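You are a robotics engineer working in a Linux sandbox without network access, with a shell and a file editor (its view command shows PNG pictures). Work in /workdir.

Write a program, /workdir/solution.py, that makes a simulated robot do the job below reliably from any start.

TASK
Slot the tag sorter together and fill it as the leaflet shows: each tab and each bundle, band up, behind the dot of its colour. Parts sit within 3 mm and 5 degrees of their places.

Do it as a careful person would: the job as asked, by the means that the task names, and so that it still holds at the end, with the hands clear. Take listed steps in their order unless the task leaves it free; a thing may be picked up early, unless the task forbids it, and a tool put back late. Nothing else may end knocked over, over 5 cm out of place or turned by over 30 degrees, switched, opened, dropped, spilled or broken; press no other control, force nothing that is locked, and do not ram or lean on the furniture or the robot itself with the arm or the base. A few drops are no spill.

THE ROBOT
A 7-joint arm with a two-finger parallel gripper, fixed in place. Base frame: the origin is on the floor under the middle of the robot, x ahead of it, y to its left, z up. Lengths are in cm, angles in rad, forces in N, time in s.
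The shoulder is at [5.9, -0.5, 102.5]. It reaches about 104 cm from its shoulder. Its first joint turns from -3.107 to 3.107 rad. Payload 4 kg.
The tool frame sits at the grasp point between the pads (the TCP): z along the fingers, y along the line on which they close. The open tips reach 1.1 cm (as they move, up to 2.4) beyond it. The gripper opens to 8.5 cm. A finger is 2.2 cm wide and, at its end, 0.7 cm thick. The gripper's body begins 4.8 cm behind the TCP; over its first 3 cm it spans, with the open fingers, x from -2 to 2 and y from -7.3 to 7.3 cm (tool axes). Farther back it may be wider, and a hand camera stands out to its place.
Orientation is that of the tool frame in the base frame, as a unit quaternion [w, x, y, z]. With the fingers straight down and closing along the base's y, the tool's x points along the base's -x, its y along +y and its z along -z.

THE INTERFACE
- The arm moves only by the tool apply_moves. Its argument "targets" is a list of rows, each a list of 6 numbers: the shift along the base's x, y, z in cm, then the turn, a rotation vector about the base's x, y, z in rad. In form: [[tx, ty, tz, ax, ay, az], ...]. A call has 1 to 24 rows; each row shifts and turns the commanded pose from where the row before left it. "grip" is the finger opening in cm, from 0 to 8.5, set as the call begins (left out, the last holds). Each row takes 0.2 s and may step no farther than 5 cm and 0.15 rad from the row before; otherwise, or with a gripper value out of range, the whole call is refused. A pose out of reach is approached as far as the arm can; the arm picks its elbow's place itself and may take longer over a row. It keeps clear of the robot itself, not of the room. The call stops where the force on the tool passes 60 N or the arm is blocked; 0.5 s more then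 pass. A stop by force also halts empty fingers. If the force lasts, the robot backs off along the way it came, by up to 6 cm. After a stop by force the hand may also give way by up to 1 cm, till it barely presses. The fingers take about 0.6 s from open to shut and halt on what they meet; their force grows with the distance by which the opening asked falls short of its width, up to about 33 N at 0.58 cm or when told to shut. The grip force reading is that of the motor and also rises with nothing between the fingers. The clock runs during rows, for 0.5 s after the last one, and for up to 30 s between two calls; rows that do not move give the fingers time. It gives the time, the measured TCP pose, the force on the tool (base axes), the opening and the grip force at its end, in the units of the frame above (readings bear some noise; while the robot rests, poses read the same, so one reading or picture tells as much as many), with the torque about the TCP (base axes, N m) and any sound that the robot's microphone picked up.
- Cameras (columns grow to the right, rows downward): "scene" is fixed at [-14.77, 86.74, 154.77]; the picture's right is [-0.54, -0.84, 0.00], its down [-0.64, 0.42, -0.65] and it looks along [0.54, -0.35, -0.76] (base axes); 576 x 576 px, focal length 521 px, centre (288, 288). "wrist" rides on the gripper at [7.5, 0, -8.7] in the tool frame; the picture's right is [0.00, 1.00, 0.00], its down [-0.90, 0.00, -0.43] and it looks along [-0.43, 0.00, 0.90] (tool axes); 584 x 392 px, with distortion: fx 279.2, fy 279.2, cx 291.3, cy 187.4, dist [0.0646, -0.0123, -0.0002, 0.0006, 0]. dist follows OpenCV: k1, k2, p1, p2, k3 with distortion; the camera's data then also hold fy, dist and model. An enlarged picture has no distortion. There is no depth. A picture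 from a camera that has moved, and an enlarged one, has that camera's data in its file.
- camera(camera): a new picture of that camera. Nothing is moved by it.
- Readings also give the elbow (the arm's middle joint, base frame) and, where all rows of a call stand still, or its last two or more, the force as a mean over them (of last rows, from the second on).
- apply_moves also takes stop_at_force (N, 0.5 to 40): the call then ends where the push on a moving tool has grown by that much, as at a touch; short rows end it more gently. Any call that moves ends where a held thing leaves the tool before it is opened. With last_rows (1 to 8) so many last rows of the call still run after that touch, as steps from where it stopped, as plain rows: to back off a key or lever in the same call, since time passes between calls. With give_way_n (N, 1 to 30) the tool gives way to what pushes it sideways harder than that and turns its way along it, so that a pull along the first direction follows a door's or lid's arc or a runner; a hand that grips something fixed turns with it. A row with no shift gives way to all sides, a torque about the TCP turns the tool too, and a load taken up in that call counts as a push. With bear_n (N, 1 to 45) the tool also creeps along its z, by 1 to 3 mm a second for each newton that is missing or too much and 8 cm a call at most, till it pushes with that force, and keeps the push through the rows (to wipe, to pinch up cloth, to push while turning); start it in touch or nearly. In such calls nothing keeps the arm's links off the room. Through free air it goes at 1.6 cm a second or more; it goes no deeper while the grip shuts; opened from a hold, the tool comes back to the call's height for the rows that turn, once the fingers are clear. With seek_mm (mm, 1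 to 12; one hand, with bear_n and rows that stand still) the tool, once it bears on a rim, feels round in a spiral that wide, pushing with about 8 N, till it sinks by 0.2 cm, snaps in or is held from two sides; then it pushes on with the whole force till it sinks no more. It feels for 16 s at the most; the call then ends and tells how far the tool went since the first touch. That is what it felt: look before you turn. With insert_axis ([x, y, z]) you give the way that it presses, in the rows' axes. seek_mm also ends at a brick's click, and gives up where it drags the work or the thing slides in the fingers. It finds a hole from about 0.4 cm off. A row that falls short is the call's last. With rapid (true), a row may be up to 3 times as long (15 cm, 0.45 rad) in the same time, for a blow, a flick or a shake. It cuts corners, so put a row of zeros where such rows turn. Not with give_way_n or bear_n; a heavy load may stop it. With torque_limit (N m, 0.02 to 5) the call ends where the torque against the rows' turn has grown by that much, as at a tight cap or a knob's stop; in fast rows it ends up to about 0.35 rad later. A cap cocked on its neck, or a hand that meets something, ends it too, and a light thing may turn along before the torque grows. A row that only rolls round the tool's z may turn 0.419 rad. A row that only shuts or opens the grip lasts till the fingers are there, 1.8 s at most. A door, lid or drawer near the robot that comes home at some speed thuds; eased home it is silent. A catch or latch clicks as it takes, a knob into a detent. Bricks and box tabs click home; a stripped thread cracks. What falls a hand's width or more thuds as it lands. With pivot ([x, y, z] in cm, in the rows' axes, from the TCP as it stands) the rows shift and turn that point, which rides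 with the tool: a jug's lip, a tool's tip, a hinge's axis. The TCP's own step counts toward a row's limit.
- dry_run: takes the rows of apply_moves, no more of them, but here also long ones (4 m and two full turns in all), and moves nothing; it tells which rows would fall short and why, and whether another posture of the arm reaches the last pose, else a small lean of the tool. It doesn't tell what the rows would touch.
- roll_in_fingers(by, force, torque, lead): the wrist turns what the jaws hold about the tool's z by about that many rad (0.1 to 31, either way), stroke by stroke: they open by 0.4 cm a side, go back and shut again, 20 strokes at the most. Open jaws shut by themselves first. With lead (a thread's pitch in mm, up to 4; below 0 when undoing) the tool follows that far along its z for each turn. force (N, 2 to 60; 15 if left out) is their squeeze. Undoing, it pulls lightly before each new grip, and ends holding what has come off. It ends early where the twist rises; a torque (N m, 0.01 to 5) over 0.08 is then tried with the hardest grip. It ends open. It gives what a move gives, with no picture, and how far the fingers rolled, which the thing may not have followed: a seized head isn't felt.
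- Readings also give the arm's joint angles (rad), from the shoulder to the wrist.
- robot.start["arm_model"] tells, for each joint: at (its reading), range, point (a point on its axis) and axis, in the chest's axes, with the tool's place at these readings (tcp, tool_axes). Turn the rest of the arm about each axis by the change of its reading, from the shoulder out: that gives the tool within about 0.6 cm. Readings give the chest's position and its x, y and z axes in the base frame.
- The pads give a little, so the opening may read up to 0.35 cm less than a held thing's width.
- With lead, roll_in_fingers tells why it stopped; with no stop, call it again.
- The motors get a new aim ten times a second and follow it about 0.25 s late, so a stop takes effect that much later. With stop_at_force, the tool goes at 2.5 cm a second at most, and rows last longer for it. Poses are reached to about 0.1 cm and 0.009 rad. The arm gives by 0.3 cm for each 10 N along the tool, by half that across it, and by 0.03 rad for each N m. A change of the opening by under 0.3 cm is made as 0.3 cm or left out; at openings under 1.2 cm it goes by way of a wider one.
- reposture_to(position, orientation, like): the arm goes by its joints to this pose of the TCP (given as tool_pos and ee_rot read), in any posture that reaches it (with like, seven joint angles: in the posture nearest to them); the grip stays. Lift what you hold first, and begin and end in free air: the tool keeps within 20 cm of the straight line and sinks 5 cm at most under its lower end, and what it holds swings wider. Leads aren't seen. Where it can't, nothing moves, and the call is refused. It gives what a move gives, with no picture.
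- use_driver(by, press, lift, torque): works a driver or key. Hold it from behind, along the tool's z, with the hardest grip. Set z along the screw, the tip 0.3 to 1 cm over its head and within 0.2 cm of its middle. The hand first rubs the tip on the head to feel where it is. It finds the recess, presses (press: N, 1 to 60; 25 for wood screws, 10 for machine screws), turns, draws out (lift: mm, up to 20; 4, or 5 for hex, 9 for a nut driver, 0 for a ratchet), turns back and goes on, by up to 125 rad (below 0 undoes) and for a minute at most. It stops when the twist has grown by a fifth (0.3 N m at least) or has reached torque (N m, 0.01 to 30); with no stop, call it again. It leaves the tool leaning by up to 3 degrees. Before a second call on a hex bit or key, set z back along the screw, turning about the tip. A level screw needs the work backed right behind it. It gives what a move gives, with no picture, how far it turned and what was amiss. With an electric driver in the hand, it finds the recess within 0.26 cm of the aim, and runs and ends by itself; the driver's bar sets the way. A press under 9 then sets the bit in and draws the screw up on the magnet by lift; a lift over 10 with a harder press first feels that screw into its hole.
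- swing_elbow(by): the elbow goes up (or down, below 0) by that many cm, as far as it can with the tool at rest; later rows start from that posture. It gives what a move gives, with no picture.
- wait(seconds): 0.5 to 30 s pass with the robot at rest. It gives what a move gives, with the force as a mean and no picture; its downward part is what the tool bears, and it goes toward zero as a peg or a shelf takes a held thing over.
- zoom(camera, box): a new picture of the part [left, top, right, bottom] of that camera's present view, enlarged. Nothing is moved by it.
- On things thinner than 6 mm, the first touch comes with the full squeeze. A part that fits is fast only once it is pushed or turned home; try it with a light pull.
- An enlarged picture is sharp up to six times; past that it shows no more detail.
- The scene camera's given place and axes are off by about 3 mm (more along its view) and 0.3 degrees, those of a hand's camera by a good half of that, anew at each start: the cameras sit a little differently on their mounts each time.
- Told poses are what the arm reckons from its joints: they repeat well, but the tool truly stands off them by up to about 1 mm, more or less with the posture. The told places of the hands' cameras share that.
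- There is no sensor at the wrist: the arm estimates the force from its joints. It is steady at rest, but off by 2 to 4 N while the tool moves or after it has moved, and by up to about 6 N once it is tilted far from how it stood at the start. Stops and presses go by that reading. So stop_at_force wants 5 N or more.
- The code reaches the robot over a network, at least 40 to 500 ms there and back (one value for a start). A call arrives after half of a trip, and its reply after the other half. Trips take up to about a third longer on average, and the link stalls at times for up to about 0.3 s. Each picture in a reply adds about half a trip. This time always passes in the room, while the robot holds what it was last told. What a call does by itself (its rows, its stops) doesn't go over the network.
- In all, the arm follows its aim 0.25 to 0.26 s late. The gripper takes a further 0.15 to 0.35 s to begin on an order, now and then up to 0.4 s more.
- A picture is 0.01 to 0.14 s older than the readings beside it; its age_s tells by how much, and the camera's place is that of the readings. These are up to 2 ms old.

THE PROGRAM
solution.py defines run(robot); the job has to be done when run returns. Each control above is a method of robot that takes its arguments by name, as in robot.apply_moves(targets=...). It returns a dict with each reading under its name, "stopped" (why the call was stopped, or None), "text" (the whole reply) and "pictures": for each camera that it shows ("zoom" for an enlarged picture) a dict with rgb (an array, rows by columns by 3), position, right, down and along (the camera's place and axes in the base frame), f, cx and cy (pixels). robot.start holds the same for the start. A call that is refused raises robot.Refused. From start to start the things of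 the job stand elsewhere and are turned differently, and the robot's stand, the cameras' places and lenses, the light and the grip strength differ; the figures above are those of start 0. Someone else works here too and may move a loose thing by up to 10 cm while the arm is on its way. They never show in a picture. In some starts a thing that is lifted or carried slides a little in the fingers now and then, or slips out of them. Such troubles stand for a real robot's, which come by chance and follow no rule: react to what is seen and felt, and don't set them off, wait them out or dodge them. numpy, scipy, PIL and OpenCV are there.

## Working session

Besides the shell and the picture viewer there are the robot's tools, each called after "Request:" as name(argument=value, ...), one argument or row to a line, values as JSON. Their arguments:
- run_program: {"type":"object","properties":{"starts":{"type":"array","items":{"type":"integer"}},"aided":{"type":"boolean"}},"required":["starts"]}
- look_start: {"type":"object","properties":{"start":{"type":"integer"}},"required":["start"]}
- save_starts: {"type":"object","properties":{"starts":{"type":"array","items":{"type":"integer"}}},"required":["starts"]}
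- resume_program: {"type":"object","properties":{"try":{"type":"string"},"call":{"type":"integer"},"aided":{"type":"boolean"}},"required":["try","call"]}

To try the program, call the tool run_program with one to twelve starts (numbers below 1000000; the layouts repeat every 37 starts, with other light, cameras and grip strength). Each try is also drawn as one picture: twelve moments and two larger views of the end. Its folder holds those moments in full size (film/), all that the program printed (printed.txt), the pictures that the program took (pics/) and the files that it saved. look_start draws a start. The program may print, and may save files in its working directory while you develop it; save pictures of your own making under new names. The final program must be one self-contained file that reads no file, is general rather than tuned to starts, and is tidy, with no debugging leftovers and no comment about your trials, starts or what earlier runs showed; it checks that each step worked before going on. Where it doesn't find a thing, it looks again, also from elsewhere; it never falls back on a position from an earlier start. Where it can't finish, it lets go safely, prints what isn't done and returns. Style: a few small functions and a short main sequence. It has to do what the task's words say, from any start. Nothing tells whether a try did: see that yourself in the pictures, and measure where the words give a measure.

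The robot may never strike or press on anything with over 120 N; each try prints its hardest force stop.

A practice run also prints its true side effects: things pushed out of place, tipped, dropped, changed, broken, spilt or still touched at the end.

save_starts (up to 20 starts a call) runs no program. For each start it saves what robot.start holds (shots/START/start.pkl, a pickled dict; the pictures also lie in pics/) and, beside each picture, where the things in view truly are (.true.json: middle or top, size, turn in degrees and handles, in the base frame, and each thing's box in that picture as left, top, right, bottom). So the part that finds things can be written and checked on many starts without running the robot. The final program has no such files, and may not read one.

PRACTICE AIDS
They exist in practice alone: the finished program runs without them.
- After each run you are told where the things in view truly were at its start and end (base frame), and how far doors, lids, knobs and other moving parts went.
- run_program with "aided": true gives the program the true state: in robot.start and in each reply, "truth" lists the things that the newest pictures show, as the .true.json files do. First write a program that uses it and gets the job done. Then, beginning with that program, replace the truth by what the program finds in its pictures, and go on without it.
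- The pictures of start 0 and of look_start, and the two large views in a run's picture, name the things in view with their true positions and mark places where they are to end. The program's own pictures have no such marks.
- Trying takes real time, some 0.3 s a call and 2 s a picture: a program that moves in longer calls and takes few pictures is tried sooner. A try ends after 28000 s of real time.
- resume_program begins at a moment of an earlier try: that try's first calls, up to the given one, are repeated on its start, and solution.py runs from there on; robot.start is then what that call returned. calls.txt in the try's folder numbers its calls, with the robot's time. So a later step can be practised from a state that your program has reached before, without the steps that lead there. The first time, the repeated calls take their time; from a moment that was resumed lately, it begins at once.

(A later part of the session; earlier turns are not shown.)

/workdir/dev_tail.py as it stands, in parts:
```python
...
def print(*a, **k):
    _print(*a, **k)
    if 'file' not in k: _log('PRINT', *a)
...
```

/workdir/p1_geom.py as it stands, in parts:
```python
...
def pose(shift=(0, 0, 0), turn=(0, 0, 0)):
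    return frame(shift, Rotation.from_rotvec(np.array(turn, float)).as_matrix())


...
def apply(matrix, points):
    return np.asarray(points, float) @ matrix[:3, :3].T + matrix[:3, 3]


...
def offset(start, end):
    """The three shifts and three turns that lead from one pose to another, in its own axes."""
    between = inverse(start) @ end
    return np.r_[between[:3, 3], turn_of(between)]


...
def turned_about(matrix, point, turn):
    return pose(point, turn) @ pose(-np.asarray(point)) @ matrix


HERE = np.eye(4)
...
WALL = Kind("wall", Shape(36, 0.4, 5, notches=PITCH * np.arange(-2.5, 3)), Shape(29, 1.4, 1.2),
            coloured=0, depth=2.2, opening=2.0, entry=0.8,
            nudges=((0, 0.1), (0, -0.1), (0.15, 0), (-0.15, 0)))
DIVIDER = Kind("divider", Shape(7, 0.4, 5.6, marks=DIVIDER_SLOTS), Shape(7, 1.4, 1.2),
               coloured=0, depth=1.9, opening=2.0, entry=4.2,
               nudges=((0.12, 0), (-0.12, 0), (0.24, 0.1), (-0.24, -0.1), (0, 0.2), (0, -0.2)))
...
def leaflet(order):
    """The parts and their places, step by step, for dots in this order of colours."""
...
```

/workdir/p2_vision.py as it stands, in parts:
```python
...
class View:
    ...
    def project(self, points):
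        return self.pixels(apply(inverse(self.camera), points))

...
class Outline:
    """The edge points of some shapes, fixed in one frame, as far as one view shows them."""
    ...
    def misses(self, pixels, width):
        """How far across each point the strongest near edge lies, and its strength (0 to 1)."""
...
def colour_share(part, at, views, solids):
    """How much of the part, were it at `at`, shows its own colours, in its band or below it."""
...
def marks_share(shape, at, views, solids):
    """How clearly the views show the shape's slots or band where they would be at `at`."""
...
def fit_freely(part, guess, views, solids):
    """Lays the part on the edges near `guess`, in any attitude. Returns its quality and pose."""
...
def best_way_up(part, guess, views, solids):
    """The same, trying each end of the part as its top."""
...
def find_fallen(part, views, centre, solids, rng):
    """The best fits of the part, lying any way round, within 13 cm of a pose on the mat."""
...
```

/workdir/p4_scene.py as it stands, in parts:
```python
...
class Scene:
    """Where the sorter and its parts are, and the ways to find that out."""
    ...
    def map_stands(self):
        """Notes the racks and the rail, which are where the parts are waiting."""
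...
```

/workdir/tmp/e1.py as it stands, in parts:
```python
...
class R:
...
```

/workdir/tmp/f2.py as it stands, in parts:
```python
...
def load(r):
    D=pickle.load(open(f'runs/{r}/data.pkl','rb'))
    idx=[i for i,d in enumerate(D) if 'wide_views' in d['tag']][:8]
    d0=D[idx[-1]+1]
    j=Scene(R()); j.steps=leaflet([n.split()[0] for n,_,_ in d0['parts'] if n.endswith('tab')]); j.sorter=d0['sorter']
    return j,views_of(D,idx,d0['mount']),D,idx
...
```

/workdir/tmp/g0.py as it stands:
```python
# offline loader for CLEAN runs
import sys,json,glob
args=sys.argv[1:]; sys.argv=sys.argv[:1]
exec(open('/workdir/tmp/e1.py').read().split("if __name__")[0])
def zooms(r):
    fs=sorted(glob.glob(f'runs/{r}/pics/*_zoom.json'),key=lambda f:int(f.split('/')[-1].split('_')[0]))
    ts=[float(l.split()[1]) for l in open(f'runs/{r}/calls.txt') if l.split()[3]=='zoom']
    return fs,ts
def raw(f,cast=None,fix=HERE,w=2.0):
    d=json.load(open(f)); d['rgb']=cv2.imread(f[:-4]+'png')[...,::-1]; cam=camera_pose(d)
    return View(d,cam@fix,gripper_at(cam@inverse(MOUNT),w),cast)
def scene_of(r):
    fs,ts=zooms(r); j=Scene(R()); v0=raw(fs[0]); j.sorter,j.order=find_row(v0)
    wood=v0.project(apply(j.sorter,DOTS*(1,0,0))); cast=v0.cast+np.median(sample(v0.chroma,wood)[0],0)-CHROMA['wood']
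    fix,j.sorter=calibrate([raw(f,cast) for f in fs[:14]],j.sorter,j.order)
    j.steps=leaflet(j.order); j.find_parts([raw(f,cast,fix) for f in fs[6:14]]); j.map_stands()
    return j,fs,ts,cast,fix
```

```bash
cd /workdir && cat p2_vision.py
```

```text
# ------------------------------------------------------------------ seeing

def camera_pose(picture):
    axes = np.array([picture[key] for key in ("right", "down", "along")], float).T
    return frame(picture["position"], Rotation.from_matrix(axes).as_matrix())


class View:
    """An undistorted picture with its camera's pose and the fingers that stand in it."""

    def __init__(self, picture, camera, fingers=(), cast=None):
        self.rgb = np.asarray(picture["rgb"], np.float32)
        self.camera = camera
        self.focal, self.centre = picture["f"], np.array([picture["cx"], picture["cy"]]) - 0.5
        self.size = np.array(self.rgb.shape[1::-1])
        self.fingers = list(fingers)
        logs = np.log(cv2.GaussianBlur(self.rgb, (0, 0), 0.7) + 8)
        red, green, blue = logs.transpose(2, 0, 1)
        self.light = logs.mean(2)
        chroma = np.dstack([red - green, (red + green) / 2 - blue])
        self.cast = np.median(chroma, axis=(0, 1)) - NEUTRAL if cast is None else cast
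        self.chroma = chroma - np.float32(self.cast)
        self.smooth = np.sqrt(cv2.GaussianBlur(self.rgb, (0, 0), 1.0) + 8)

    def pixels(self, local):
        return self.centre + self.focal * local[..., :2] / np.maximum(local[..., 2:], 0.1)

    def project(self, points):
        return self.pixels(apply(inverse(self.camera), points))

    def rays(self, pixels):
        flat = (np.atleast_2d(pixels) - self.centre) / self.focal
        return np.c_[flat, np.ones(len(flat))] @ self.camera[:3, :3].T

    def shows(self, points, blockers=(), margin=5):
        pixels = self.project(points)
        seen = ((pixels > margin) & (pixels < self.size - 1 - margin)).all(1)
        for shape, at in blockers:
            seen &= ~shape.hides(at, points, self.camera[:3, 3])
        for shape, at in self.fingers:
            seen &= ~shape.hides(at, points, self.camera[:3, 3], skin=-0.03)
        return seen

    @cached_property
    def free(self):
        """1 where the picture is clear of the fingers and of its own border, else 0."""
        free = np.zeros(self.light.shape, np.float32)
        free[1:-1, 1:-1] = 1
        for shape, at in self.fingers:
            hull = cv2.convexHull(np.int32(self.project(apply(at, shape.corners))))
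            cv2.fillConvexPoly(free, hull, 0)
        return free

    @cached_property
    def edge_maps(self):
        """For 16 directions, how clear an edge (0 to 1) lies across each at each pixel."""
        across, down = (cv2.Sobel(self.smooth, -1, *d, scale=1 / 8) for d in ((1, 0), (0, 1)))
        xx, yy, xy = (across ** 2).sum(2), (down ** 2).sum(2), (across * down).sum(2)
        maps = []
        for angle in np.arange(16, dtype=np.float32) * np.float32(np.pi / 8):
            lead = (xx - yy) / 2 * np.cos(angle) + xy * np.sin(angle)
            edge = np.maximum(np.sqrt(np.abs((xx + yy) / 2 + lead))
                              - np.sqrt(np.abs((xx + yy) / 2 - lead)), 0)
            ridge = np.maximum(edge - cv2.GaussianBlur(edge, (0, 0), 4) / 2, 0)
            maps.append(ridge / (ridge + FAINT))
        return np.array(maps, np.float16)

    @cached_property
    def masks(self):
        """For each name in CHROMA, the pixels that are nearest to it."""
        nearest = np.argmin([((self.chroma - np.float32(c)) ** 2).sum(2)
                             for c in CHROMA.values()], axis=0)
        lit = self.smooth.max(2) ** 2 > 55
        return {name: lit & (nearest == k) for k, name in enumerate(CHROMA)}

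    def mask(self, colour=""):
        """1 where the picture shows that colour, or without one bare wood, else 0."""
        return np.float32(self.masks[colour] if colour else self.masks["wood"] | self.masks["pale"])


def sample(image, pixels):
    pixels = np.asarray(pixels, np.float32)
    pixels = pixels[None] if pixels.ndim == 2 else pixels
    return cv2.remap(image, pixels, None, cv2.INTER_LINEAR, borderMode=cv2.BORDER_REPLICATE)


def find_dots(view):
    """Coloured spots with wood round them, as (colour, pixel)."""
    wood, dots = view.mask(), []
    for colour in COLOURS:
        count, labels, stats, middles = cv2.connectedComponentsWithStats(
            view.masks[colour].astype(np.uint8))
        for k in range(1, count):
            left, top, width, height, area = stats[k]
            if area < 4 or min(left, top, *(view.size - [left + width, top + height])) < 5:
                continue
            box = np.s_[top - 5:top + height + 5, left - 5:left + width + 5]
            blob = (labels[box] == k).astype(np.uint8)
            near, far = (cv2.dilate(blob, np.ones((n, n))) > 0 for n in (5, 9))
            if wood[box][far & ~near].mean() > 0.35:
                dots.append((colour, middles[k]))
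    return dots


def find_row(view):
    """The sorter's pose and the order of its colours, from five evenly spaced dots.

    The leaflet's printed dots are too small: they seem to lie far below the table.
    """
    dots, rows = find_dots(view), []
    if len(dots) < len(DOTS):
        return None
    rays = view.rays([pixel for _, pixel in dots])
    flat = rays / np.maximum(-rays[:, 2:], 0.05)
    for first, last in itertools.permutations(range(len(dots)), 2):
        step = (flat[last] - flat[first]) / 4
        gaps = np.linalg.norm(flat[first] + np.arange(5)[:, None, None] * step - flat, axis=2)
        order = [dots[k][0] for k in gaps.argmin(1)]
        if len(set(order)) < 5 or gaps.min(1).max() > 0.08 * np.linalg.norm(step):
            continue
        middle = view.camera[:3, 3] + PITCH / np.linalg.norm(step) * flat[gaps.argmin(1)].mean(0)
        at = pose(middle, np.arctan2(step[1], step[0]) * UP) @ pose(-DOTS[2])
        behind, before = (sample(view.mask(), view.project(apply(at, DOTS + [0, side, 0]))).mean()
                          for side in (3.6, -3.0))
        if behind > max(before, 0.5) and at[2, 3] > LOWEST_TABLE:
            rows.append((at, order))
    return max(rows, key=lambda row: row[0][2, 3], default=None)


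def find_again(views, order, level):
    """The sorter's pose, at a known height, that the most dots in the views agree on."""
    dots, spots, found = [], [], []
    for view in views:
        eye = view.camera[:3, 3]
        for colour, pixel in find_dots(view):
            ray = view.rays(pixel)[0]
            dots.append(DOTS[order.index(colour)])
            spots.append(eye + ray * (level - eye[2]) / ray[2])
    for (dot, spot), (far_dot, far_spot) in itertools.permutations(zip(dots, spots), 2):
        if far_dot[0] - dot[0] > 1.5 * PITCH:
            yaw = np.arctan2(*(far_spot - spot)[1::-1])
            at = pose((spot + far_spot) / 2, yaw * UP) @ pose(-(dot + far_dot) / 2)
            found.append((np.sum(np.linalg.norm(apply(at, dots) - spots, axis=1) < 0.3), at))
    return best_first(found)[0][1] if found else None


def dot_sightings(views, at, order, slack):
    """The dots seen within `slack` cm of where they are expected, as (view, dot, pixel)."""
    found = []
    for view in views:
        for colour, pixel in find_dots(view):
            dot = DOTS[order.index(colour)]
            towards = apply(at, dot) - view.camera[:3, 3]
            rim = apply(at, [start for start, _ in ring(dot, 0.9)])
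            if (np.linalg.norm(np.cross(towards, unit(view.rays(pixel)[0]))) < slack
                    and view.shows(rim).all()):
                found.append((view, dot, pixel))
    return found


def calibrate(views, at, order):
    """How the hand camera sits on its mount, and the sorter's pose, from the dots."""
    sightings = dot_sightings(views, at, order, 1.5)
    if len(sightings) < 2 * len(views):
        raise Trouble("too few dots were seen to measure the base")

    def unpack(x):
        return pose(x[:3], x[3:6]), at @ pose(x[6:9], x[9] * UP)

    def errors(x):
        fix, base = unpack(x)
        misses = []
        for view, dot, pixel in sightings:
            local = apply(inverse(view.camera @ fix) @ base, dot)
            misses += list((view.pixels(local) - pixel) * local[2] / view.focal / 0.03)
        return np.r_[misses, x[:3] / 0.2, x[3:6] / 0.004]

    return unpack(least_squares(errors, np.zeros(10), loss="soft_l1", x_scale="jac").x)


class Outline:
    """The edge points of some shapes, fixed in one frame, as far as one view shows them."""

    def __init__(self, view, pieces, at, blockers, floor):
        self.view = view
        points = np.vstack([apply(place, shape.points) for shape, place in pieces])
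        tangents = np.vstack([shape.tangents @ place[:3, :3].T for shape, place in pieces])
        world = apply(at, points)
        seen = view.shows(world, [*blockers, *((shape, at @ place) for shape, place in pieces)])
        seen &= world[:, 2] > floor
        along = view.project(apply(at, points + 0.01 * tangents)) - view.project(world)
        self.points, self.normals = points[seen], unit(along[seen] + 1e-9) @ [[0, 1], [-1, 0]]
        self.marked = np.hstack([shape.marked for shape, _ in pieces])[seen]

    def motion(self, at):
        """The points in the camera's frame, and how they go with six small moves of `at`."""
        local = inverse(self.view.camera) @ at
        moves = [np.broadcast_to(axis, self.points.shape) for axis in np.eye(3)]
        moves += [np.cross(axis, self.points) for axis in np.eye(3)]
        return apply(local, self.points), np.array(moves) @ local[:3, :3].T

    def rates(self, at):
        """Pixels, and the pixels that each point goes across its edge for each of the moves."""
        points, moves = self.motion(at)
        pixels = self.view.pixels(points)
        shifts = (self.view.pixels(points + 1e-4 * moves) - pixels) / 1e-4
        return pixels, (shifts * self.normals).sum(2).T

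    def scores(self, at, trials, weights):
        """For each trial move, how much of the outline lies on edges of its direction."""
        maps = self.view.edge_maps
        directions = np.arctan2(*self.normals.T[::-1]) / np.pi
        bins = np.round(directions * len(maps)).astype(int) % len(maps)
        points, moves = self.motion(at)
        totals = []
        for some in np.array_split(trials, len(trials) // 500 + 1):
            pixels = self.view.pixels(points + np.tensordot(some, moves, 1))
            x, y = np.clip(pixels + 0.5, 0, self.view.size - 1).astype(int).transpose(2, 0, 1)
            totals.append(maps[bins, y, x] @ weights)
        return np.concatenate(totals)

    def misses(self, pixels, width):
        """How far across each point the strongest near edge lies, and its strength (0 to 1)."""
        steps = np.arange(-width - 1, width + 1.01, 0.25)
        line = sample(self.view.smooth, pixels[:, None] + steps[:, None] * self.normals[:, None])
        edge = np.linalg.norm(line[:, 6:] - line[:, :-6], axis=2) / 1.5
        peaks = (edge[:, 1:-1] >= edge[:, 2:]) & (edge[:, 1:-1] > edge[:, :-2])
        strength = peaks * edge[:, 1:-1] / (edge[:, 1:-1] + FAINT)
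        steps = steps[4:-4]
        best = (strength * (1 - 0.3 * (steps / width) ** 2)).argmax(1)
        return steps[best], strength[np.arange(len(best)), best]


def say_of(rates, span):
    """Weights that give each free move the same say, however few points show it."""
    scaled = rates * span
    say = np.sum(scaled @ np.linalg.inv(scaled.T @ scaled + 50 * np.eye(6)) * scaled, axis=1)
    return say / max(say.sum(), 1e-9)


def search(outlines, at, span, spread):
    """The pose within `span` of `at` that lays the outlines best on edges."""
    rates = [outline.rates(at)[1] for outline in outlines]
    weights = np.split(say_of(np.vstack(rates), span), np.cumsum([len(r) for r in rates])[:-1])
    counts = span * np.percentile(np.abs(np.vstack(rates)), 97, axis=0) / 1.5
    while np.prod(2 * np.ceil(counts) + 1) > 30000:
        counts /= 1.1
    trials = np.array(list(itertools.product(
        *(np.linspace(-s, s, 2 * int(np.ceil(n)) + 1) for s, n in zip(span, counts)))))
    scores = sum(outline.scores(at, trials, w) for outline, w in zip(outlines, weights))
    best = trials[(scores - 0.01 * ((trials / spread) ** 2).sum(1)).argmax()]
    return at @ pose(best[:3], best[3:])


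def fit(pieces, start, views, span, spread, blockers=(), floor=0):
    """Lays the edges of `pieces`, fixed in a frame near `start`, on the edges in the views.

    `span` is how far to search and `spread` how far off `start` is expected to
    be, as three shifts and three turns in its frame. Returns the frame's pose
    and the share of the outline that lies on edges.
    """
    def outlines(at):
        found = [Outline(view, pieces, at, blockers, floor) for view in views]
        return [outline for outline in found if len(outline.points) > 10]

    span, spread, seen = np.array(span, float), np.array(spread, float), outlines(start)
    at = search(seen, start, span, spread) if seen else start
    seen = outlines(at)
    if not seen:
        return start, 0.0
    for width in (4, 3, 2, 2, 2):
        pixels, rates = zip(*(outline.rates(at) for outline in seen))
        miss, strength = np.hstack([o.misses(p, width) for o, p in zip(seen, pixels)])
        rates, moved, step = np.vstack(rates), offset(start, at), np.zeros(6)
        for _ in range(4):
            weights = strength ** 2 / (1 + ((miss - rates @ step) / (0.4 * width)) ** 2) ** 2 / 2
            step = np.linalg.solve(rates.T * weights @ rates + np.diag(spread ** -2),
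                                   rates.T * weights @ miss - moved / spread ** 2)
        at = at @ pose(step[:3], step[3:])
    return at, say_of(rates, span) @ ((strength > 0.4) & (np.abs(miss) < 1.6))


def patches(views, names, centre, level, shape):
    """Poses of patches like the top of `shape`, on the plane `level` over `centre`.

    The views vote on where they see the colours `names` on that plane: what
    stands higher or lower shifts from view to view and drops out.
    """
    cell = 0.125
    x, y = np.meshgrid(np.arange(-52, 52, cell), np.arange(-28, 28, cell))
    grid = apply(centre, np.dstack([x, y, np.full_like(x, level - 0.2)]))
    votes, voters = np.zeros((2, *x.shape))
    for view in views:
        pixels = view.project(grid)
        seen = sample(view.free, pixels) > 0.99
        mask = cv2.dilate(np.float32(sum(view.masks[name] for name in names)), np.ones((3, 3)))
        votes += seen * sample(mask, pixels)
        voters += seen
    widest = shape.thickness + 2.2
    disc = cv2.getStructuringElement(cv2.MORPH_ELLIPSE, (int(widest / cell) | 1,) * 2)
    for share in (0.95, 0.8, 0.6):
        agreed = np.uint8((voters >= 2) & (votes >= share * voters))
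        agreed = cv2.morphologyEx(agreed, cv2.MORPH_CLOSE, np.ones((4, 4)))
        agreed = cv2.morphologyEx(agreed, cv2.MORPH_TOPHAT, disc)
        for contour in cv2.findContours(agreed, cv2.RETR_EXTERNAL, cv2.CHAIN_APPROX_SIMPLE)[0]:
            middle, size, angle = cv2.minAreaRect(contour)
            width, length = cell * np.sort(size)
            count = 1 + int(length > 1.8 * shape.length)    # two in a row may run together
            if abs(length / count - shape.length) < 1 + shape.length / 8 and width < widest:
                yaw = np.radians(angle + 90 * (size[1] > size[0]))
                middle = np.array(middle) * cell + (x[0, 0], y[0, 0])
                for along in (np.arange(count) - (count - 1) / 2) * (length - shape.length):
                    yield centre @ pose((*middle, level), yaw * UP) @ pose((along, 0, 0))


def has_colour(part, at, view):
    """Whether the view shows the part's colour along its top, were it at `at`."""
    top = apply(at, np.outer(np.linspace(-1, 1, 9), (1.2, 0, 0)))
    return sample(view.mask(part.colour), view.project(top)).mean() > 0.3


# ---------------------------------------------------- seeing a fallen part

def evidence(part, views, grid, solids):
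    """How well each point of the grid suits an edge of the part, its wood and its colour."""
    total = 0
    for view in views:
        layers = np.dstack([view.edge_maps.max(0), view.mask(), view.mask(part.colour), view.free])
        layers = cv2.GaussianBlur(layers, (0, 0), 0.7) * view.free[..., None]
        total = total + sample(layers, view.project(grid.reshape(-1, *grid.shape[2:])))
    total = total.reshape(*grid.shape[:3], 4).transpose(3, 0, 1, 2)
    edges, wood, colour = (total[:3] / np.maximum(total[3], 3)) ** 2
    gaps = grid[..., 2] - grid[0, 0, 0, 2] - 0.3
    for shape, at in solids:
        if shape.distance(at, grid[::8, ::8, ::8]) < 3:
            gaps = np.minimum(gaps, shape.gaps(at, grid))
    edges = 2 * edges * (gaps > 0.2)
    marks = np.stack([edges + gaussian_filter(edges, 1.5), wood, colour])
    marks += 4 * np.minimum(gaps + 0.1, 0)
    marks[:, [0, -1]] = marks[:, :, [0, -1]] = marks[..., -1] = 0
    return marks


def swarm(part, marks, rng):
    """Poses in the grid of `marks`, likeliest first: random ones climb, and the worst drop out."""
    shape = part.kind.shape
    rim = shape.points[::len(shape.points) // 48]
    points = np.float32(np.vstack([rim, shape.inside]) - shape.middle) / CELL
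    layer = np.r_[np.zeros(len(rim), int), 1 + (shape.inside[:, 2] > -part.kind.coloured)]

    def score(middles, turns):
        cells = middles[:, None] + points @ np.float32(turns.as_matrix()).transpose(0, 2, 1)
        cells = np.clip(np.int32(cells + 0.5), 0, np.array(marks.shape[1:]) - 1)
        return marks[(layer, *cells.transpose(2, 0, 1))] @ (1 / np.bincount(layer)[layer])

    seeds = np.argwhere(marks[layer.max()] > 0.6)
    if not len(seeds):
        return []
    turns = Rotation.from_quat(rng.normal(size=(40000, 4)))
    middles = rng.choice(seeds, 40000) - turns.apply(points[layer == layer.max()].mean(0))
    scores = score(middles, turns)
    for _ in range(120):
        strides = rng.choice([1, 0.4, 0.15], (len(middles), 1))
        shift, turn = strides * rng.normal(size=(2, *middles.shape))
        moved = middles + shift / CELL, Rotation.from_rotvec(0.35 * turn) * turns
        both = np.stack([scores, score(*moved)])
        best = np.argsort(-both.max(0))[:max(int(0.93 * len(scores)), 1500)]
        which = both.argmax(0)[best], best
        middles, scores = np.stack([middles, moved[0]])[which], both[which]
        turns = Rotation.from_quat(np.stack([turns.as_quat(), moved[1].as_quat()])[which])
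    return [frame(CELL * middle, axes) @ pose(-shape.middle)
            for middle, axes in zip(middles, turns.as_matrix())]


def colour_share(part, at, views, solids):
    """How much of the part, were it at `at`, shows its own colours, in its band or below it."""
    body, hits = part.kind.shape.inside, {}
    banded = body[:, 2] > -part.kind.coloured
    for view, band in itertools.product(views, set(banded)):
        points = apply(at, body[banded == band])
        suits = np.maximum(view.mask(part.colour), view.mask() * (not band))
        hits.setdefault(band, [0]).extend(
            sample(suits, view.project(points))[0][view.shows(points, solids)])
    return min(map(np.mean, hits.values()))


def marks_share(shape, at, views, solids):
    """How clearly the views show the shape's slots or band where they would be at `at`."""
    strengths = [0.4] * 10
    for view in views:
        outline = Outline(view, [(shape, HERE)], at, solids, 0)
        if outline.marked.any():
            strength = outline.misses(view.project(apply(at, outline.points)), 1.5)[1]
            strengths += list(strength[outline.marked])
    return np.mean(strengths)


def number_height(at, views, solids):
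    """How high the ink lies on a tab's faces, were it at `at`: its number is near its top."""
    points, heights = apply(at, TAB_FACES), [0] * 20
    for view in views:
        seen = view.shows(points, [*solids, (TAB.shape, at)])
        if seen.sum() > 150:
            light = sample(view.light, view.project(points[seen]))[0]
            inked = np.abs(light - np.median(light)) > 0.4
            heights += list(TAB_FACES[seen][inked, 2] + TAB.shape.height / 2)
    return np.mean(heights)


def colour_doubt(part, at, views, solids):
    """What to take off a fit's quality for a part that shows too little of its colours."""
    return max(0.7 - colour_share(part, at, views, solids), 0) / 2


def fit_freely(part, guess, views, solids):
    """Lays the part on the edges near `guess`, in any attitude. Returns its quality and pose."""
    shape = part.kind.shape
    span, spread = np.repeat([0.15, 0.15 / shape.half.max()], 3), np.repeat([1, 0.3], 3)
    if part.kind is WALL:       # it looks much the same all along
        guess, _ = fit([(shape, HERE)], guess, views, (14, 0.1, 0.1, 0, 0, 0), 14 * spread, solids)
    at, quality = fit([(shape, HERE)], guess, views, span, spread, solids)
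    return quality - colour_doubt(part, at, views, solids), at


def best_way_up(part, guess, views, solids):
    """The same, trying each end of the part as its top."""
    def likeness(found):
        quality, at = found
        number = number_height(at, views, solids) if part.kind is TAB else 0
        return quality + marks_share(part.kind.shape, at, views, solids) + number

    turns = np.arange(0, 4, 1 if part.kind is TAB else 2) * np.pi / 2
    flips = [turned_about(HERE, part.kind.shape.middle, (0, turn, 0)) for turn in turns]
    return max((fit_freely(part, guess @ flip, views, solids) for flip in flips), key=likeness)


def find_fallen(part, views, centre, solids, rng):
    """The best fits of the part, lying any way round, within 13 cm of a pose on the mat."""
    corner = centre @ pose((-13, -13, -MAT_HEIGHT - 0.4))
    grid = apply(corner, CELL * np.indices((130, 130, 58)).transpose(1, 2, 3, 0))
    shape, guesses = part.kind.shape, []
    for at in swarm(part, evidence(part, views, grid, solids), rng):
        at = corner @ at
        if len(guesses) < 25 and all(shape.gaps(other, apply(at, shape.corners)).max() > 0.6
                                     for other in guesses):
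            guesses.append(at)
    fits = best_first(fit_freely(part, guess, views, solids) for guess in guesses)
    return best_first(best_way_up(part, at, views, solids) for _, at in fits[:3])
```

```bash
cd /workdir && sed -n 1,205p p4_scene.py
```

```text
# --------------------------------------------------------------- the scene

class Scene:
    """Where the sorter and its parts are, and the ways to find that out."""

    def __init__(self, robot):
        self.robot, self.arm = robot, Arm(robot)
        self.sorter, self.order, self.steps = None, None, []
        self.mat = None     # the mat's top, under the base as it was first seen
        self.stands = []    # racks, rail and surroundings, as (shape, pose)
        self.rng = np.random.default_rng(0)

    @property
    def parts(self):
        return [part for step in self.steps for part in step]

    @property
    def overhead(self):
        """A height that is clear of all parts, wherever they stand."""
        return self.sorter[2, 3] + BUNDLE.shape.height + 1.5

    @property
    def ahead(self):
        return self.arm.azimuth(self.sorter[:3, 3])

    def facing(self, at):
        """The pose of a part, or that turned half round, as the wrist can best take it."""
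        behind = abs(wrap(yaw_of(at) - self.ahead - np.pi / 6)) > np.pi / 2
        return at @ pose(turn=np.pi * behind * UP)

    def goal(self, part):
        return self.facing(self.sorter @ part.place)

    def solids(self, but=()):
        """The base and the parts with a known place, as (shape, pose)."""
        return [(BASE, self.sorter)] + [
            (part.kind.shape, self.goal(part) if part.seated else part.at) for part in self.parts
            if part not in but and (part.seated or part.at is not None)]

    def floor(self, part):
        """The height of the mat, or of the table if the part has fallen beside the mat."""
        beside = bottom([part.body]) < self.mat[2, 3] - MAT_HEIGHT / 2
        return self.mat[2, 3] - MAT_HEIGHT * beside

    def view(self, target, yaw, distance, tilt=(0, 0, 0), points=None):
        """Takes the hand camera over all that stands about, and looks at `target`."""
        arm = self.arm
        floor = self.overhead + (6 if arm.load else 0)
        arm.rise(floor)
        arm.unwind(self.sorter[:3, 3])
        goal = arm.viewpoint(target, yaw, distance, tilt, floor)
        arm.run_rows(arm.path_to(goal))     # a view from short of it will do as well
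        arm.check_hold()
        return arm.look(points)

    # -- finding the sorter

    def lookouts(self):
        """Wide views from the hand: first where the scene camera sees the base, then all round."""
        arm = self.arm
        picture = self.robot.camera(camera="scene")["pictures"]["scene"]
        hint = find_row(View(picture, camera_pose(picture)))
        level = self.robot.start["tool_pos"][2] - TIP
        if hint:
            target, tilt = apply(hint[0], DOTS[2]), 0.25 * hint[0][:3, 0]
            arm.move(arm.viewpoint(target, arm.azimuth(target), 34, tilt, level - 5))
            yield arm.look()
        first = arm.azimuth(arm.tool[:3, 3])
        for azimuth in first + 0.6 * np.array([0, -1, -2, -3, -2, -1, 0, 1, 2, 3, 2, 1, 0]):
            if abs(azimuth) < 2.4:
                post = pose((*arm.shoulder[:2], level + 6), azimuth * UP)
                arm.move(post @ pose((OUTSTRETCHED, 0, 0), (0, -0.5, 0)) @ DOWNWARD)
                yield arm.look()

    def find_sorter(self):
        """Finds the base by its dots; returns the view that showed it."""
        for view in self.lookouts():
            found = find_row(view)
            if found:
                self.sorter, self.order = found
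                return view
        raise Trouble("the base is not to be found")

    def survey(self):
        """Finds the sorter, measures the hand camera against its dots and looks for the parts."""
        arm = self.arm
        arm.untwist()
        views = [self.find_sorter()]
        wood = views[0].project(apply(self.sorter, DOTS * (1, 0, 0)))
        arm.cast = views[0].cast + np.median(sample(views[0].chroma, wood)[0], 0) - CHROMA["wood"]
        dots, along = apply(self.sorter, DOTS), self.sorter[:3, 0]
        views += [self.view(dots[2], self.ahead + turn * np.pi / 2, distance, tilt * along, dots)
                  for turn, distance, tilt in
                  ((-1, 34, 0), (-1, 22, 0.3), (0, 22, -0.15), (1, 22, 0.3), (1, 34, 0))]
        wide = self.wide_views()
        fix, self.sorter = calibrate(views + wide, self.sorter, self.order)
        arm.mount = arm.mount @ fix
        for view in wide:
            view.camera = view.camera @ fix
        self.steps = leaflet(self.order)
        self.find_parts(wide)
        self.map_stands()

    def map_stands(self):
        """Notes the racks and the rail, which are where the parts are waiting."""
        self.mat = raised(self.sorter, -BASE_HEIGHT)
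        self.stands = [(shape, self.sorter @ at) for shape, at in SURROUNDINGS]
        for part in (part for part in self.parts if part.at is not None):
            top, stand = part.at[2, 3] - self.mat[2, 3], part.kind.stand
            if part.kind is not TAB or top > TAB.shape.height + 0.2:
                self.stands.append((stand, raised(part.at, stand.height - top)))

    def track(self, views, held=()):
        """Measures the sorter anew. Tells whether it is still about where it was."""
        walls = [part for part in self.steps[0] if part.seated]
        pieces = [(BASE, HERE)] + [(WALL.shape, part.place) for part in walls]
        at, quality = fit(pieces, self.sorter, views, (0.5, 0.5, 0, 0, 0, 0.012),
                          (0.3, 0.3, 0.001, 1e-4, 1e-4, 0.006), [*self.solids(walls)[1:], *held])
        if quality < 0.72:
            return False
        self.sorter = at
        return True

    def regain(self):
        """Finds the sorter again after it has been moved."""
        old = self.sorter
        for tilt, distance in ((0.35, 28), (0.15, 36), (0.45, 36)):
            views = [self.view(apply(old, DOTS[k]), self.ahead, distance, tilt * old[:3, 0])
                     for k in (0, 2, 4)]
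            found = find_again(views, self.order, old[2, 3])
            if found is not None:
                self.sorter = found
                if self.track(views):
                    return
                self.sorter = old
        raise Trouble("the sorter does not look as it should")

    # -- finding the parts

    def views_round(self, point, slant=1.0, points=None):
        """Views of a place from all sides; from the robot's side no lower than the wrist bends."""
        azimuth = self.arm.azimuth(point)
        axes = pose(turn=azimuth * UP)[:3, :2]
        stations = ((-1, 0.4, -0.1), (-1, 0.2, -0.5), (0, 0, -0.25),
                    (1, -0.2, -0.5), (1, -0.4, -0.1), (0, 0, 0.25))
        return [self.view(point, azimuth + turn, 27,
                          axes @ (slant * roll, max(slant * pitch, -0.5)), points)
                for turn, roll, pitch in stations]

    def wide_views(self, shift=0):
        """Views of all the mat, before and behind the sorter."""
        places = [(x, -5) for x in (-35, -12, 12, 35)] + [(x, 7) for x in (30, 10, -10, -30)]
        return [self.view(apply(self.sorter, (x, y + np.sign(y) * shift, 0)), self.ahead,
                          32 + shift, -y / 32 * self.sorter[:3, 0]) for x, y in places]

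    def find_parts(self, views):
        """Gives each loose part the place where the views show it standing, if they do."""
        for part in self.parts:
            part.at = None
        for kind in (BUNDLE, WALL, DIVIDER, TAB):
            loose = [part for part in self.parts if part.kind is kind and not part.seated]
            for colour in dict.fromkeys(part.colour for part in loose):
                wanted = [part for part in loose if part.colour == colour]
                found = self.candidates(wanted[0], views)[:len(wanted)]
                found.sort(key=lambda at: np.linalg.norm(at[:3, 3] - self.arm.shoulder))
                for part, at in zip(wanted, found):
                    part.at = self.facing(at)

    def candidates(self, part, views):
        """Poses where something like this part stands, the likeliest first."""
        shape, solids, found = part.kind.shape, self.solids(), []
        rail = 0.25 * (part.kind is TAB)    # a tab stands on the mat or sits on a rail
        names = [part.colour] if part.colour else ["wood", "pale", *COLOURS]
        span = (0.9, 0.7, rail, 0, 0, 0.6 / shape.length)
        spread = (1, 1, 0.02 + rail, 0.005, 0.005, 0.3)

        def is_new(at):
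            return is_clear(apply(at, shape.middle), solids, 0.6)

        level = shape.height - BASE_HEIGHT + rail
        for guess in filter(is_new, patches(views, names, self.sorter, level, shape)):
            at, quality = fit([(shape, HERE)], guess, views, span, spread, solids,
                              self.sorter[2, 3] - 0.5)
            if quality > (0.68 if part.kind is WALL else 0.76) and is_new(at):
                found.append((quality - colour_doubt(part, at, views, solids), at))
                solids.append((shape, at))
        return [at for _, at in best_first(found)]

    def measure(self, part, guess, rise=0.3):
        """The part's pose from two close views, or None if it is not near `guess`."""
        shape, top, yaw = part.kind.shape, guess[:3, 3], yaw_of(guess)
        towards = guess[:3, 0] * np.sign(np.cross(guess[:3, 0], UP) @ (self.arm.shoulder - top))
        upright = self.arm.viewpoint(top, yaw, 18, floor=self.overhead)
        lean = max(upright[:3, 2] @ np.cross(UP, towards), 0)
        points = apply(guess, np.clip(shape.corners, -9, 9))
        views = [self.view(top, yaw, 18, tilt * towards, points) for tilt in (lean + 0.35, 0)]
        rest = self.solids([part]), self.sorter[2, 3] - 0.5
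        at, _ = fit([(shape, HERE)], guess, views, (0.7, 0.6, rise, 0, 0, 0.4 / shape.length),
                    (1, 1, 1, 0.02, 0.002, 0.3), *rest)
        at, quality = fit([(shape, HERE)], at, views, (0.08, 0.08, 0.08, 0.1, 0.016, 0),
                          (0.2, 0.2, 0.2, 0.06, shape.length / 4000, 0.05), *rest)
        return at if quality > 0.68 and has_colour(part, at, views[-1]) else None
```

```bash
cd /workdir && cat p6_job.py; cat tmp/e1.py | head -40
```

```text
# ---------------------------------------------------------------- handling

def take(scene, part, at, grasp):
    """Grips the part, which that tips to the pose `at`, and lifts it a little."""
    arm, tool = scene.arm, at @ inverse(grasp.hold)
    before = tool @ pose(-APPROACH * UP)
    hover = raised(before, max(scene.overhead - bottom(hand_at(before, grasp.opening)), 0))
    arm.move(arm.leaned(hover), grip=grasp.opening)
    arm.move(before)
    if arm.feel(tool, 10) and offset(arm.tool, tool)[2] > 0.7:
        raise Trouble("the fingers met something on their way round it")
    arm.grip(0)
    if not -0.25 < arm.reading["grip_width"] - grasp.width < 0.25 + grasp.slack:
        raise Trouble("the fingers did not close on its faces")
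    x, _, z, _, pitch, _ = offset(tool, arm.tool)
    arm.load, arm.width = part.kind.shape, grasp.width
    arm.hold = inverse(pose((x, 0, z), (0, pitch, 0))) @ grasp.hold
    arm.move(pose(2 * (at[:3, 2] if is_upright(at) else UP)) @ tool, step=0.6)


def carry(scene, part, goal):
    """Takes the held part to above `goal`, higher than all that stands along the way."""
    arm, shape = scene.arm, part.kind.shape
    way = np.linspace(apply(arm.tool, arm.lowest), goal[:3, 3], 30) * (1, 1, 0)
    height = 2 + max(at[2, 3] for other, at in scene.solids([part])
                     if other.distance(at, way + at[2, 3] * UP) < shape.length / 2 + 3)
    arm.rise(height)
    above = raised(goal, height + shape.height - goal[2, 3])
    arm.move(arm.leaned(above @ inverse(arm.hold)))


def see_hold(arm, view, taken, loose):
    """Measures how the part sits in the fingers, as it may have slid since it was taken."""
    at, quality = fit([(arm.load, HERE)], arm.tool @ taken @ pose(-0.7 * UP), [view],
                      (0.25, 0.1, 1.2, 0, 0.03 * loose, 0),
                      (0.08, 0.1, 1.0, 0.004, 0.004 + 0.02 * loose, 0.006))
    if quality > 0.6:
        arm.hold = inverse(arm.tool) @ at


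def line_up(scene, part, taken, nudge, loose):
    """Brings the held part to just over its seat and looks at both; returns the seat."""
    arm, entry = scene.arm, part.kind.entry
    for _ in range(3):
        arm.feel(raised(scene.goal(part), entry + 1.6) @ inverse(arm.hold), 8)
        view = arm.look()
        see_hold(arm, view, taken, loose)
        if scene.track([view], [(arm.load, arm.tool @ arm.hold)]):
            seat = scene.goal(part) @ pose((*nudge, 0))
            over = raised(seat, entry + 0.5 + 0.5 * loose) @ inverse(arm.hold)
            arm.feel(over, 8)
            arm.trim(arm.leaned(over, REACH))
            return seat
        scene.regain()
        carry(scene, part, scene.goal(part))
    raise Trouble("its seat does not look as it should")


def push_home(arm, seat, sway):
    """Lowers the held part into `seat`, rubbing it lengthwise by `sway` if an end rides up.

    Tells whether it went all the way.
    """
    for rub, slack in ((False, 0.15), (True, 0.3)):
        if rub:
            pressed = raised(arm.tool @ arm.hold, -0.5)
            arm.follow([pressed @ pose((x, 0, 0)) @ inverse(arm.hold)
                        for x in sway * np.sin(np.arange(17) * np.pi / 8)], 30)
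        arm.feel(raised(seat, -0.8) @ inverse(arm.hold), 13, step=0.2)
        if (arm.tool @ arm.hold)[2, 3] < seat[2, 3] + slack:
            return True
    return False


def insert(scene, part):
    """Seats the held part, shifting it a little after each jam."""
    taken = scene.arm.hold
    for attempt, nudge in enumerate([(0, 0), (0, 0), *part.kind.nudges]):
        seat = line_up(scene, part, taken, nudge, loose=attempt > 0)
        if push_home(scene.arm, seat, sway=0.45 if attempt else 0.25):
            return
    raise Trouble("it jams in its seat")


def let_go(arm, part, opening):
    """Opens the fingers and draws them back."""
    if arm.load:
        part.at, arm.load = arm.tool @ arm.hold, None
    arm.grip(opening)
    arm.move(arm.leaned(arm.aim @ pose(-APPROACH * UP), REACH), step=1.2)


def stand_up(scene, part, at, grasp, spot):
    """Takes the part and puts it down at `spot`."""
    arm, there = scene.arm, way_to(scene, at @ inverse(grasp.hold))
    arm.move(there[1])
    take(scene, part, at, grasp)
    tool = spot @ inverse(arm.hold)
    onward = way_to(scene, tool)
    for goal in (there[1], there[0], *onward[:2], raised(tool, 1.5)):
        arm.move(goal)
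    for height in (0.6, -0.15):
        arm.feel(raised(tool, height), 7, step=0.25)
    let_go(arm, part, grasp.opening)
    for goal in onward[1::-1]:
        arm.move(goal)


def push_aside(scene, part, start, end):
    """Pushes a fallen part along the mat with the shut fingers."""
    arm = scene.arm
    arm.move(way_to(scene, start)[1], grip=0)
    arm.move(raised(start, 3))
    arm.feel(raised(start, -0.3), 7, step=0.25)
    height = (arm.tool - start)[2, 3] + 0.2
    arm.move(raised(start, height))
    arm.feel(raised(end, height), 15)
    part.at = pose((arm.tool - start)[:3, 3] * (0.8, 0.8, 0)) @ part.at
    arm.rise(scene.overhead)
    arm.grip(part.kind.opening)


# ----------------------------------------------------------------- the job

def fit_in(scene, part, tipped, grasp):
    take(scene, part, tipped, grasp)
    carry(scene, part, scene.goal(part))
    insert(scene, part)
    let_go(scene.arm, part, part.kind.opening)
    part.near = None
    scene.inspect(part)


def free(scene, part):
    """One move towards having a fallen or hemmed-in part upright in the open."""
    if part.kind is WALL:
        raise Trouble("it is too long to be stood up")
    scene.arm.move(way_to(scene, scene.arm.neutral(part.at[:3, 3]))[0])
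    plan = None if part.stuck else plan_regrasp(scene, part)
    part.stuck = plan is not None
    if plan:
        stand_up(scene, part, *plan)
    elif is_upright(part.at):
        raise Trouble("it is hemmed in")
    else:
        push_aside(scene, part, *plan_push(scene, part))
    part.near, part.stuck = part.middle, False


def recover(scene, part, source):
    """After a mishap: puts back what the hand still holds, and notes where to look for it."""
    arm = scene.arm
    if arm.load:
        carry(scene, part, source)
        arm.feel(raised(source, -0.5) @ inverse(arm.hold), 10)
    back = source[:3, 3] - arm.tool[:3, 3]
    part.at, part.near = source, arm.tool[:3, 3] + back * min(0.5, 6 / np.linalg.norm(back))
    let_go(arm, part, min(max(arm.reading["grip_width"] + 1, part.kind.opening), FULLY_OPEN))
    arm.rise(scene.overhead + 6)
    arm.move(arm.leaned(arm.neutral(arm.aim[:3, 3])))


def install(scene, part):
    """One try at getting the part to its place, or if it has fallen, on to its foot."""
    scene.locate(part)
    if part.seated:
        return
    scene.arm.unwind(scene.sorter[:3, 3])
    source = part.at
    try:
        plan = plan_grasp(scene, part)
        if plan:
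            fit_in(scene, part, *plan)
        else:
            free(scene, part)
    except Trouble as trouble:
        print(f"{part}: {trouble}")
        recover(scene, part, source)
        scene.locate(part)


def urgency(scene, part):
    """First what lies on the base, then free parts, then fallen ones, last hemmed-in ones."""
    if part.at is None:
        return 4, 0
    distance = np.linalg.norm(part.at[:3, 3] - scene.arm.shoulder)
    if room([part.body], [(BASE, raised(scene.sorter, height)) for height in (0, 2, 4)]) < 0.2:
        return 0, distance
    if not is_upright(part.at):
        return 2, distance
    fingers = gripper_at(*next_grasp(scene, part, part.at))[:4]
    return 1 if room(fingers, scene.solids([part])) > 0.3 else 3, distance


def do_step(scene, step):
    """Seats all parts of one step of the leaflet; one that keeps failing waits for the others."""
    tries = dict.fromkeys(step, 0)
    while not all(part.seated for part in step):
        part = min((part for part in step if not part.seated),
                   key=lambda part: (tries[part] // 3, *urgency(scene, part)))
        tries[part] += 1
        if tries[part] > TRIES or scene.arm.reading["time_s"] > PATIENCE:
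            raise Trouble(f"gave up on the {part}")
        install(scene, part)


def withdraw(scene):
    """Puts what the hand may still hold on the mat behind the sorter, and leaves it high up."""
    arm = scene.arm
    with suppress(Trouble, scene.robot.Refused):
        if arm.load:
            arm.rise(scene.overhead)
            aside = apply(scene.mat, (0, 10, 0)) - apply(arm.aim, arm.lowest)
            arm.move(arm.leaned(pose(aside * (1, 1, 0)) @ arm.aim))
            arm.feel(raised(arm.aim, aside[2] - 1), 8)
            arm.load = None
        arm.grip(min(arm.reading["grip_width"] + 1.5, FULLY_OPEN))
        if scene.sorter is not None:
            arm.rise(scene.overhead + 8)


def build(scene):
    """Goes through the leaflet once and checks the result. Tells whether all is in place."""
    if not scene.steps:
        scene.survey()
    for step in scene.steps:
        do_step(scene, step)
    scene.inspect_all()
    return all(part.seated for part in scene.parts)


def run(robot):
    scene = Scene(robot)
    for _ in range(ROUNDS):
        try:
            if build(scene):
                print("The sorter is built and filled.")
                return
        except (Trouble, robot.Refused) as trouble:
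            print(f"Stopped: {trouble}")
        finally:
            withdraw(scene)
    missing = [str(part) for part in scene.parts if not part.seated]
    print(f"Not in place: {', '.join(missing)}" if missing else "The job is not done.")
# offline planner: python3 tmp/e1.py RUN:pic:name ...
import pickle,sys,time,os
for f in ('p1_geom','p2_vision','p3_arm','p4_scene','p5_plan','p6_job'): exec(open(f'/workdir/{f}.py').read())
np.set_printoptions(precision=2,suppress=True,linewidth=170)
class R:
    start=pickle.load(open('shots/0/start.pkl','rb')); n=0
    def dry_run(self,targets): R.n+=1; return dict(text='')
_C={}
def job_of(r,i,name):
    if r not in _C: _C.clear(); _C[r]=pickle.load(open(f'runs/{r}/data.pkl','rb'))
    D=_C[r]; d=D[i+1]
    d0=[x for x in D if x['parts'] and x['parts'][0][1] is not None][0]
    j=Scene(R()); j.steps=leaflet([n.split()[0] for n,_,_ in d0['parts'] if n.endswith('tab')]); j.sorter=d0['sorter']
    for p,(n,at,se) in zip(j.parts,d0['parts']): p.at=at
    j.map_stands(); j.sorter=d['sorter']
    for p,(n,at,se) in zip(j.parts,d['parts']): p.at=at; p.seated=se
    me=min((p for p in j.parts if str(p)==name and p.at is not None and not p.seated),key=lambda p:p.at[2,2])
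    return j,me
def report(j,p):
    t=time.process_time(); plan=plan_grasp(j,p)
    head='%-10s up %s uv %s'%(p,p.at[2,:3],offset(j.mat,p.at@pose(p.kind.shape.foot/2))[:3])
    if plan: print(head,'DIRECT pitch %.0f open %.1f'%(np.degrees(np.arcsin(plan[1].hold[0,2])),plan[1].opening),flush=True); return
    try:
        plan=None if os.environ.get('DRAG') else plan_regrasp(j,p)
        if plan is None:
            a,b=plan_push(j,p); print(head,'DRAG from',offset(j.mat,a@pose(TIP*UP))[:2],(b-a)[:3,3]@j.mat[:3,:3],'level %.2f'%(bottom(gripper_at(a,0))-j.mat[2,3]),'z',a[:3,2]@j.arm.neutral(a[:3,3])[:3,:3],'%.0fs'%(time.process_time()-t),flush=True); return
        at,g,spot=plan; tool=at@inverse(g.hold); dn=spot@inverse(g.hold)
        print(head,'w %.1f open %.1f tilt %.0f->%.0f twist %.1f->%.1f room %.2f'%(g.width,g.opening,np.degrees(np.arccos(-tool[2,2]*.99999)),np.degrees(np.arccos(-dn[2,2]*.99999)),j.arm.twist(tool),j.arm.twist(dn),clearance(j,p,tool,g)),'upright' if spot[2,2]>.9 else 'LYING',offset(j.mat,spot)[:2],'%.0fs'%(time.process_time()-t),flush=True)
        return spot
    except Trouble as e: print(head,e,'%.0fs'%(time.process_time()-t),flush=True)
if __name__=='__main__':
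  for a in sys.argv[1:]:
    r,i,n=a.split(':'); report(*job_of(r,int(i),n))
```

```bash
cd /workdir && cat > tmp/g1.py <<'EOF'
exec(open('/workdir/tmp/g0.py').read())
r='036_start94'
fs,ts=zooms(r)
sorter,order,ats,cast,fix=pickle.load(open('tmp/s94.pkl','rb'))
j=Scene(R()); j.sorter=sorter; j.order=order; j.steps=leaflet(order)
for p,a in zip(j.parts,ats): p.at=a
j.map_stands()
print([str(p) for p in j.parts])
divs=[p for p in j.parts if p.kind is DIVIDER]
for p in j.parts:
    if p.kind is WALL or p in divs[:-1]: p.seated=True; p.at=None
me=divs[-1]; me.at=None
solids=j.solids([me])
views=[raw(f,cast,fix) for f in fs[86:92]]
centre=j.mat@pose((-25,-3,0))
res=find_fallen(me,views,centre,solids,j.rng)
for q,at in res: print('stage1 %.2f'%q,offset(j.mat,at@pose(me.kind.shape.middle))[:3],at[2,:3], 'colour',colour_share(me,at,views,solids))
q,at=res[0]
views2=views+[raw(f,cast,fix) for f in fs[92:98]]
for flip in (0,np.pi):
    g=at@turned_about(HERE,me.kind.shape.middle,(0,flip,0))
    q2,a2=fit_freely(me,g,views2,solids)
    print('stage2 %.2f'%q2,offset(j.mat,a2@pose(me.kind.shape.middle))[:3],a2[2,:3],'colour',colour_share(me,a2,views2,solids),'marks',marks_share(me.kind.shape,a2,views2,solids))
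q2,a2=best_way_up(me,at,views2,solids)
ims=[]
for v in views2:
    im=np.ascontiguousarray(np.uint8(v.rgb)[...,::-1])
    o=Outline(v,[(me.kind.shape,HERE)],a2,solids,0)
    if len(o.points):
        px=v.project(apply(a2,o.points)); ms,st=o.misses(px,2)
        for p,m,s in zip(px,ms,st): cv2.circle(im,(int(p[0]+.5),int(p[1]+.5)),1,(0,255,0) if s>.4 and abs(m)<1.6 else (0,0,255),-1)
    c=v.project(apply(a2,me.kind.shape.middle)); h=130
    pad=cv2.copyMakeBorder(im,300,300,300,300,0)
    x,y=np.clip(np.int32(c)+300,h,[pad.shape[1]-h,pad.shape[0]-h])
    ims.append(cv2.resize(pad[y-h:y+h,x-h:x+h],(390,390)) if v in views else cv2.resize(im,(390,390)))
cv2.imwrite('tmp/g1.png',np.vstack([np.hstack(ims[i:i+4]) for i in (0,4,8)]))
EOF
python3 tmp/g1.py
```

```text
['wall', 'wall', 'divider', 'divider', 'divider', 'divider', 'divider', 'divider', 'blue tab', 'yellow tab', 'red tab', 'green tab', 'purple tab', 'blue bundle', 'yellow bundle', 'red bundle', 'green bundle', 'purple bundle']
stage1 0.87 [-24.98  -3.28   1.43] [-0.    1.   -0.01] colour 0.9974025974025974
stage1 0.86 [-24.98  -3.29   1.43] [-0. -1.  0.] colour 0.9974025974025974
stage1 0.85 [-24.95  -3.29   1.47] [0.02 1.   0.  ] colour 0.9974025974025974
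stage2 0.61 [-25.01  -3.31   1.45] [-0.  1.  0.] colour 0.9986996098829649 marks 0.597252727027216
stage2 0.52 [-25.01  -3.31   1.46] [ 0.  1. -0.] colour 0.9986996098829649 marks 0.20599180956384497
```

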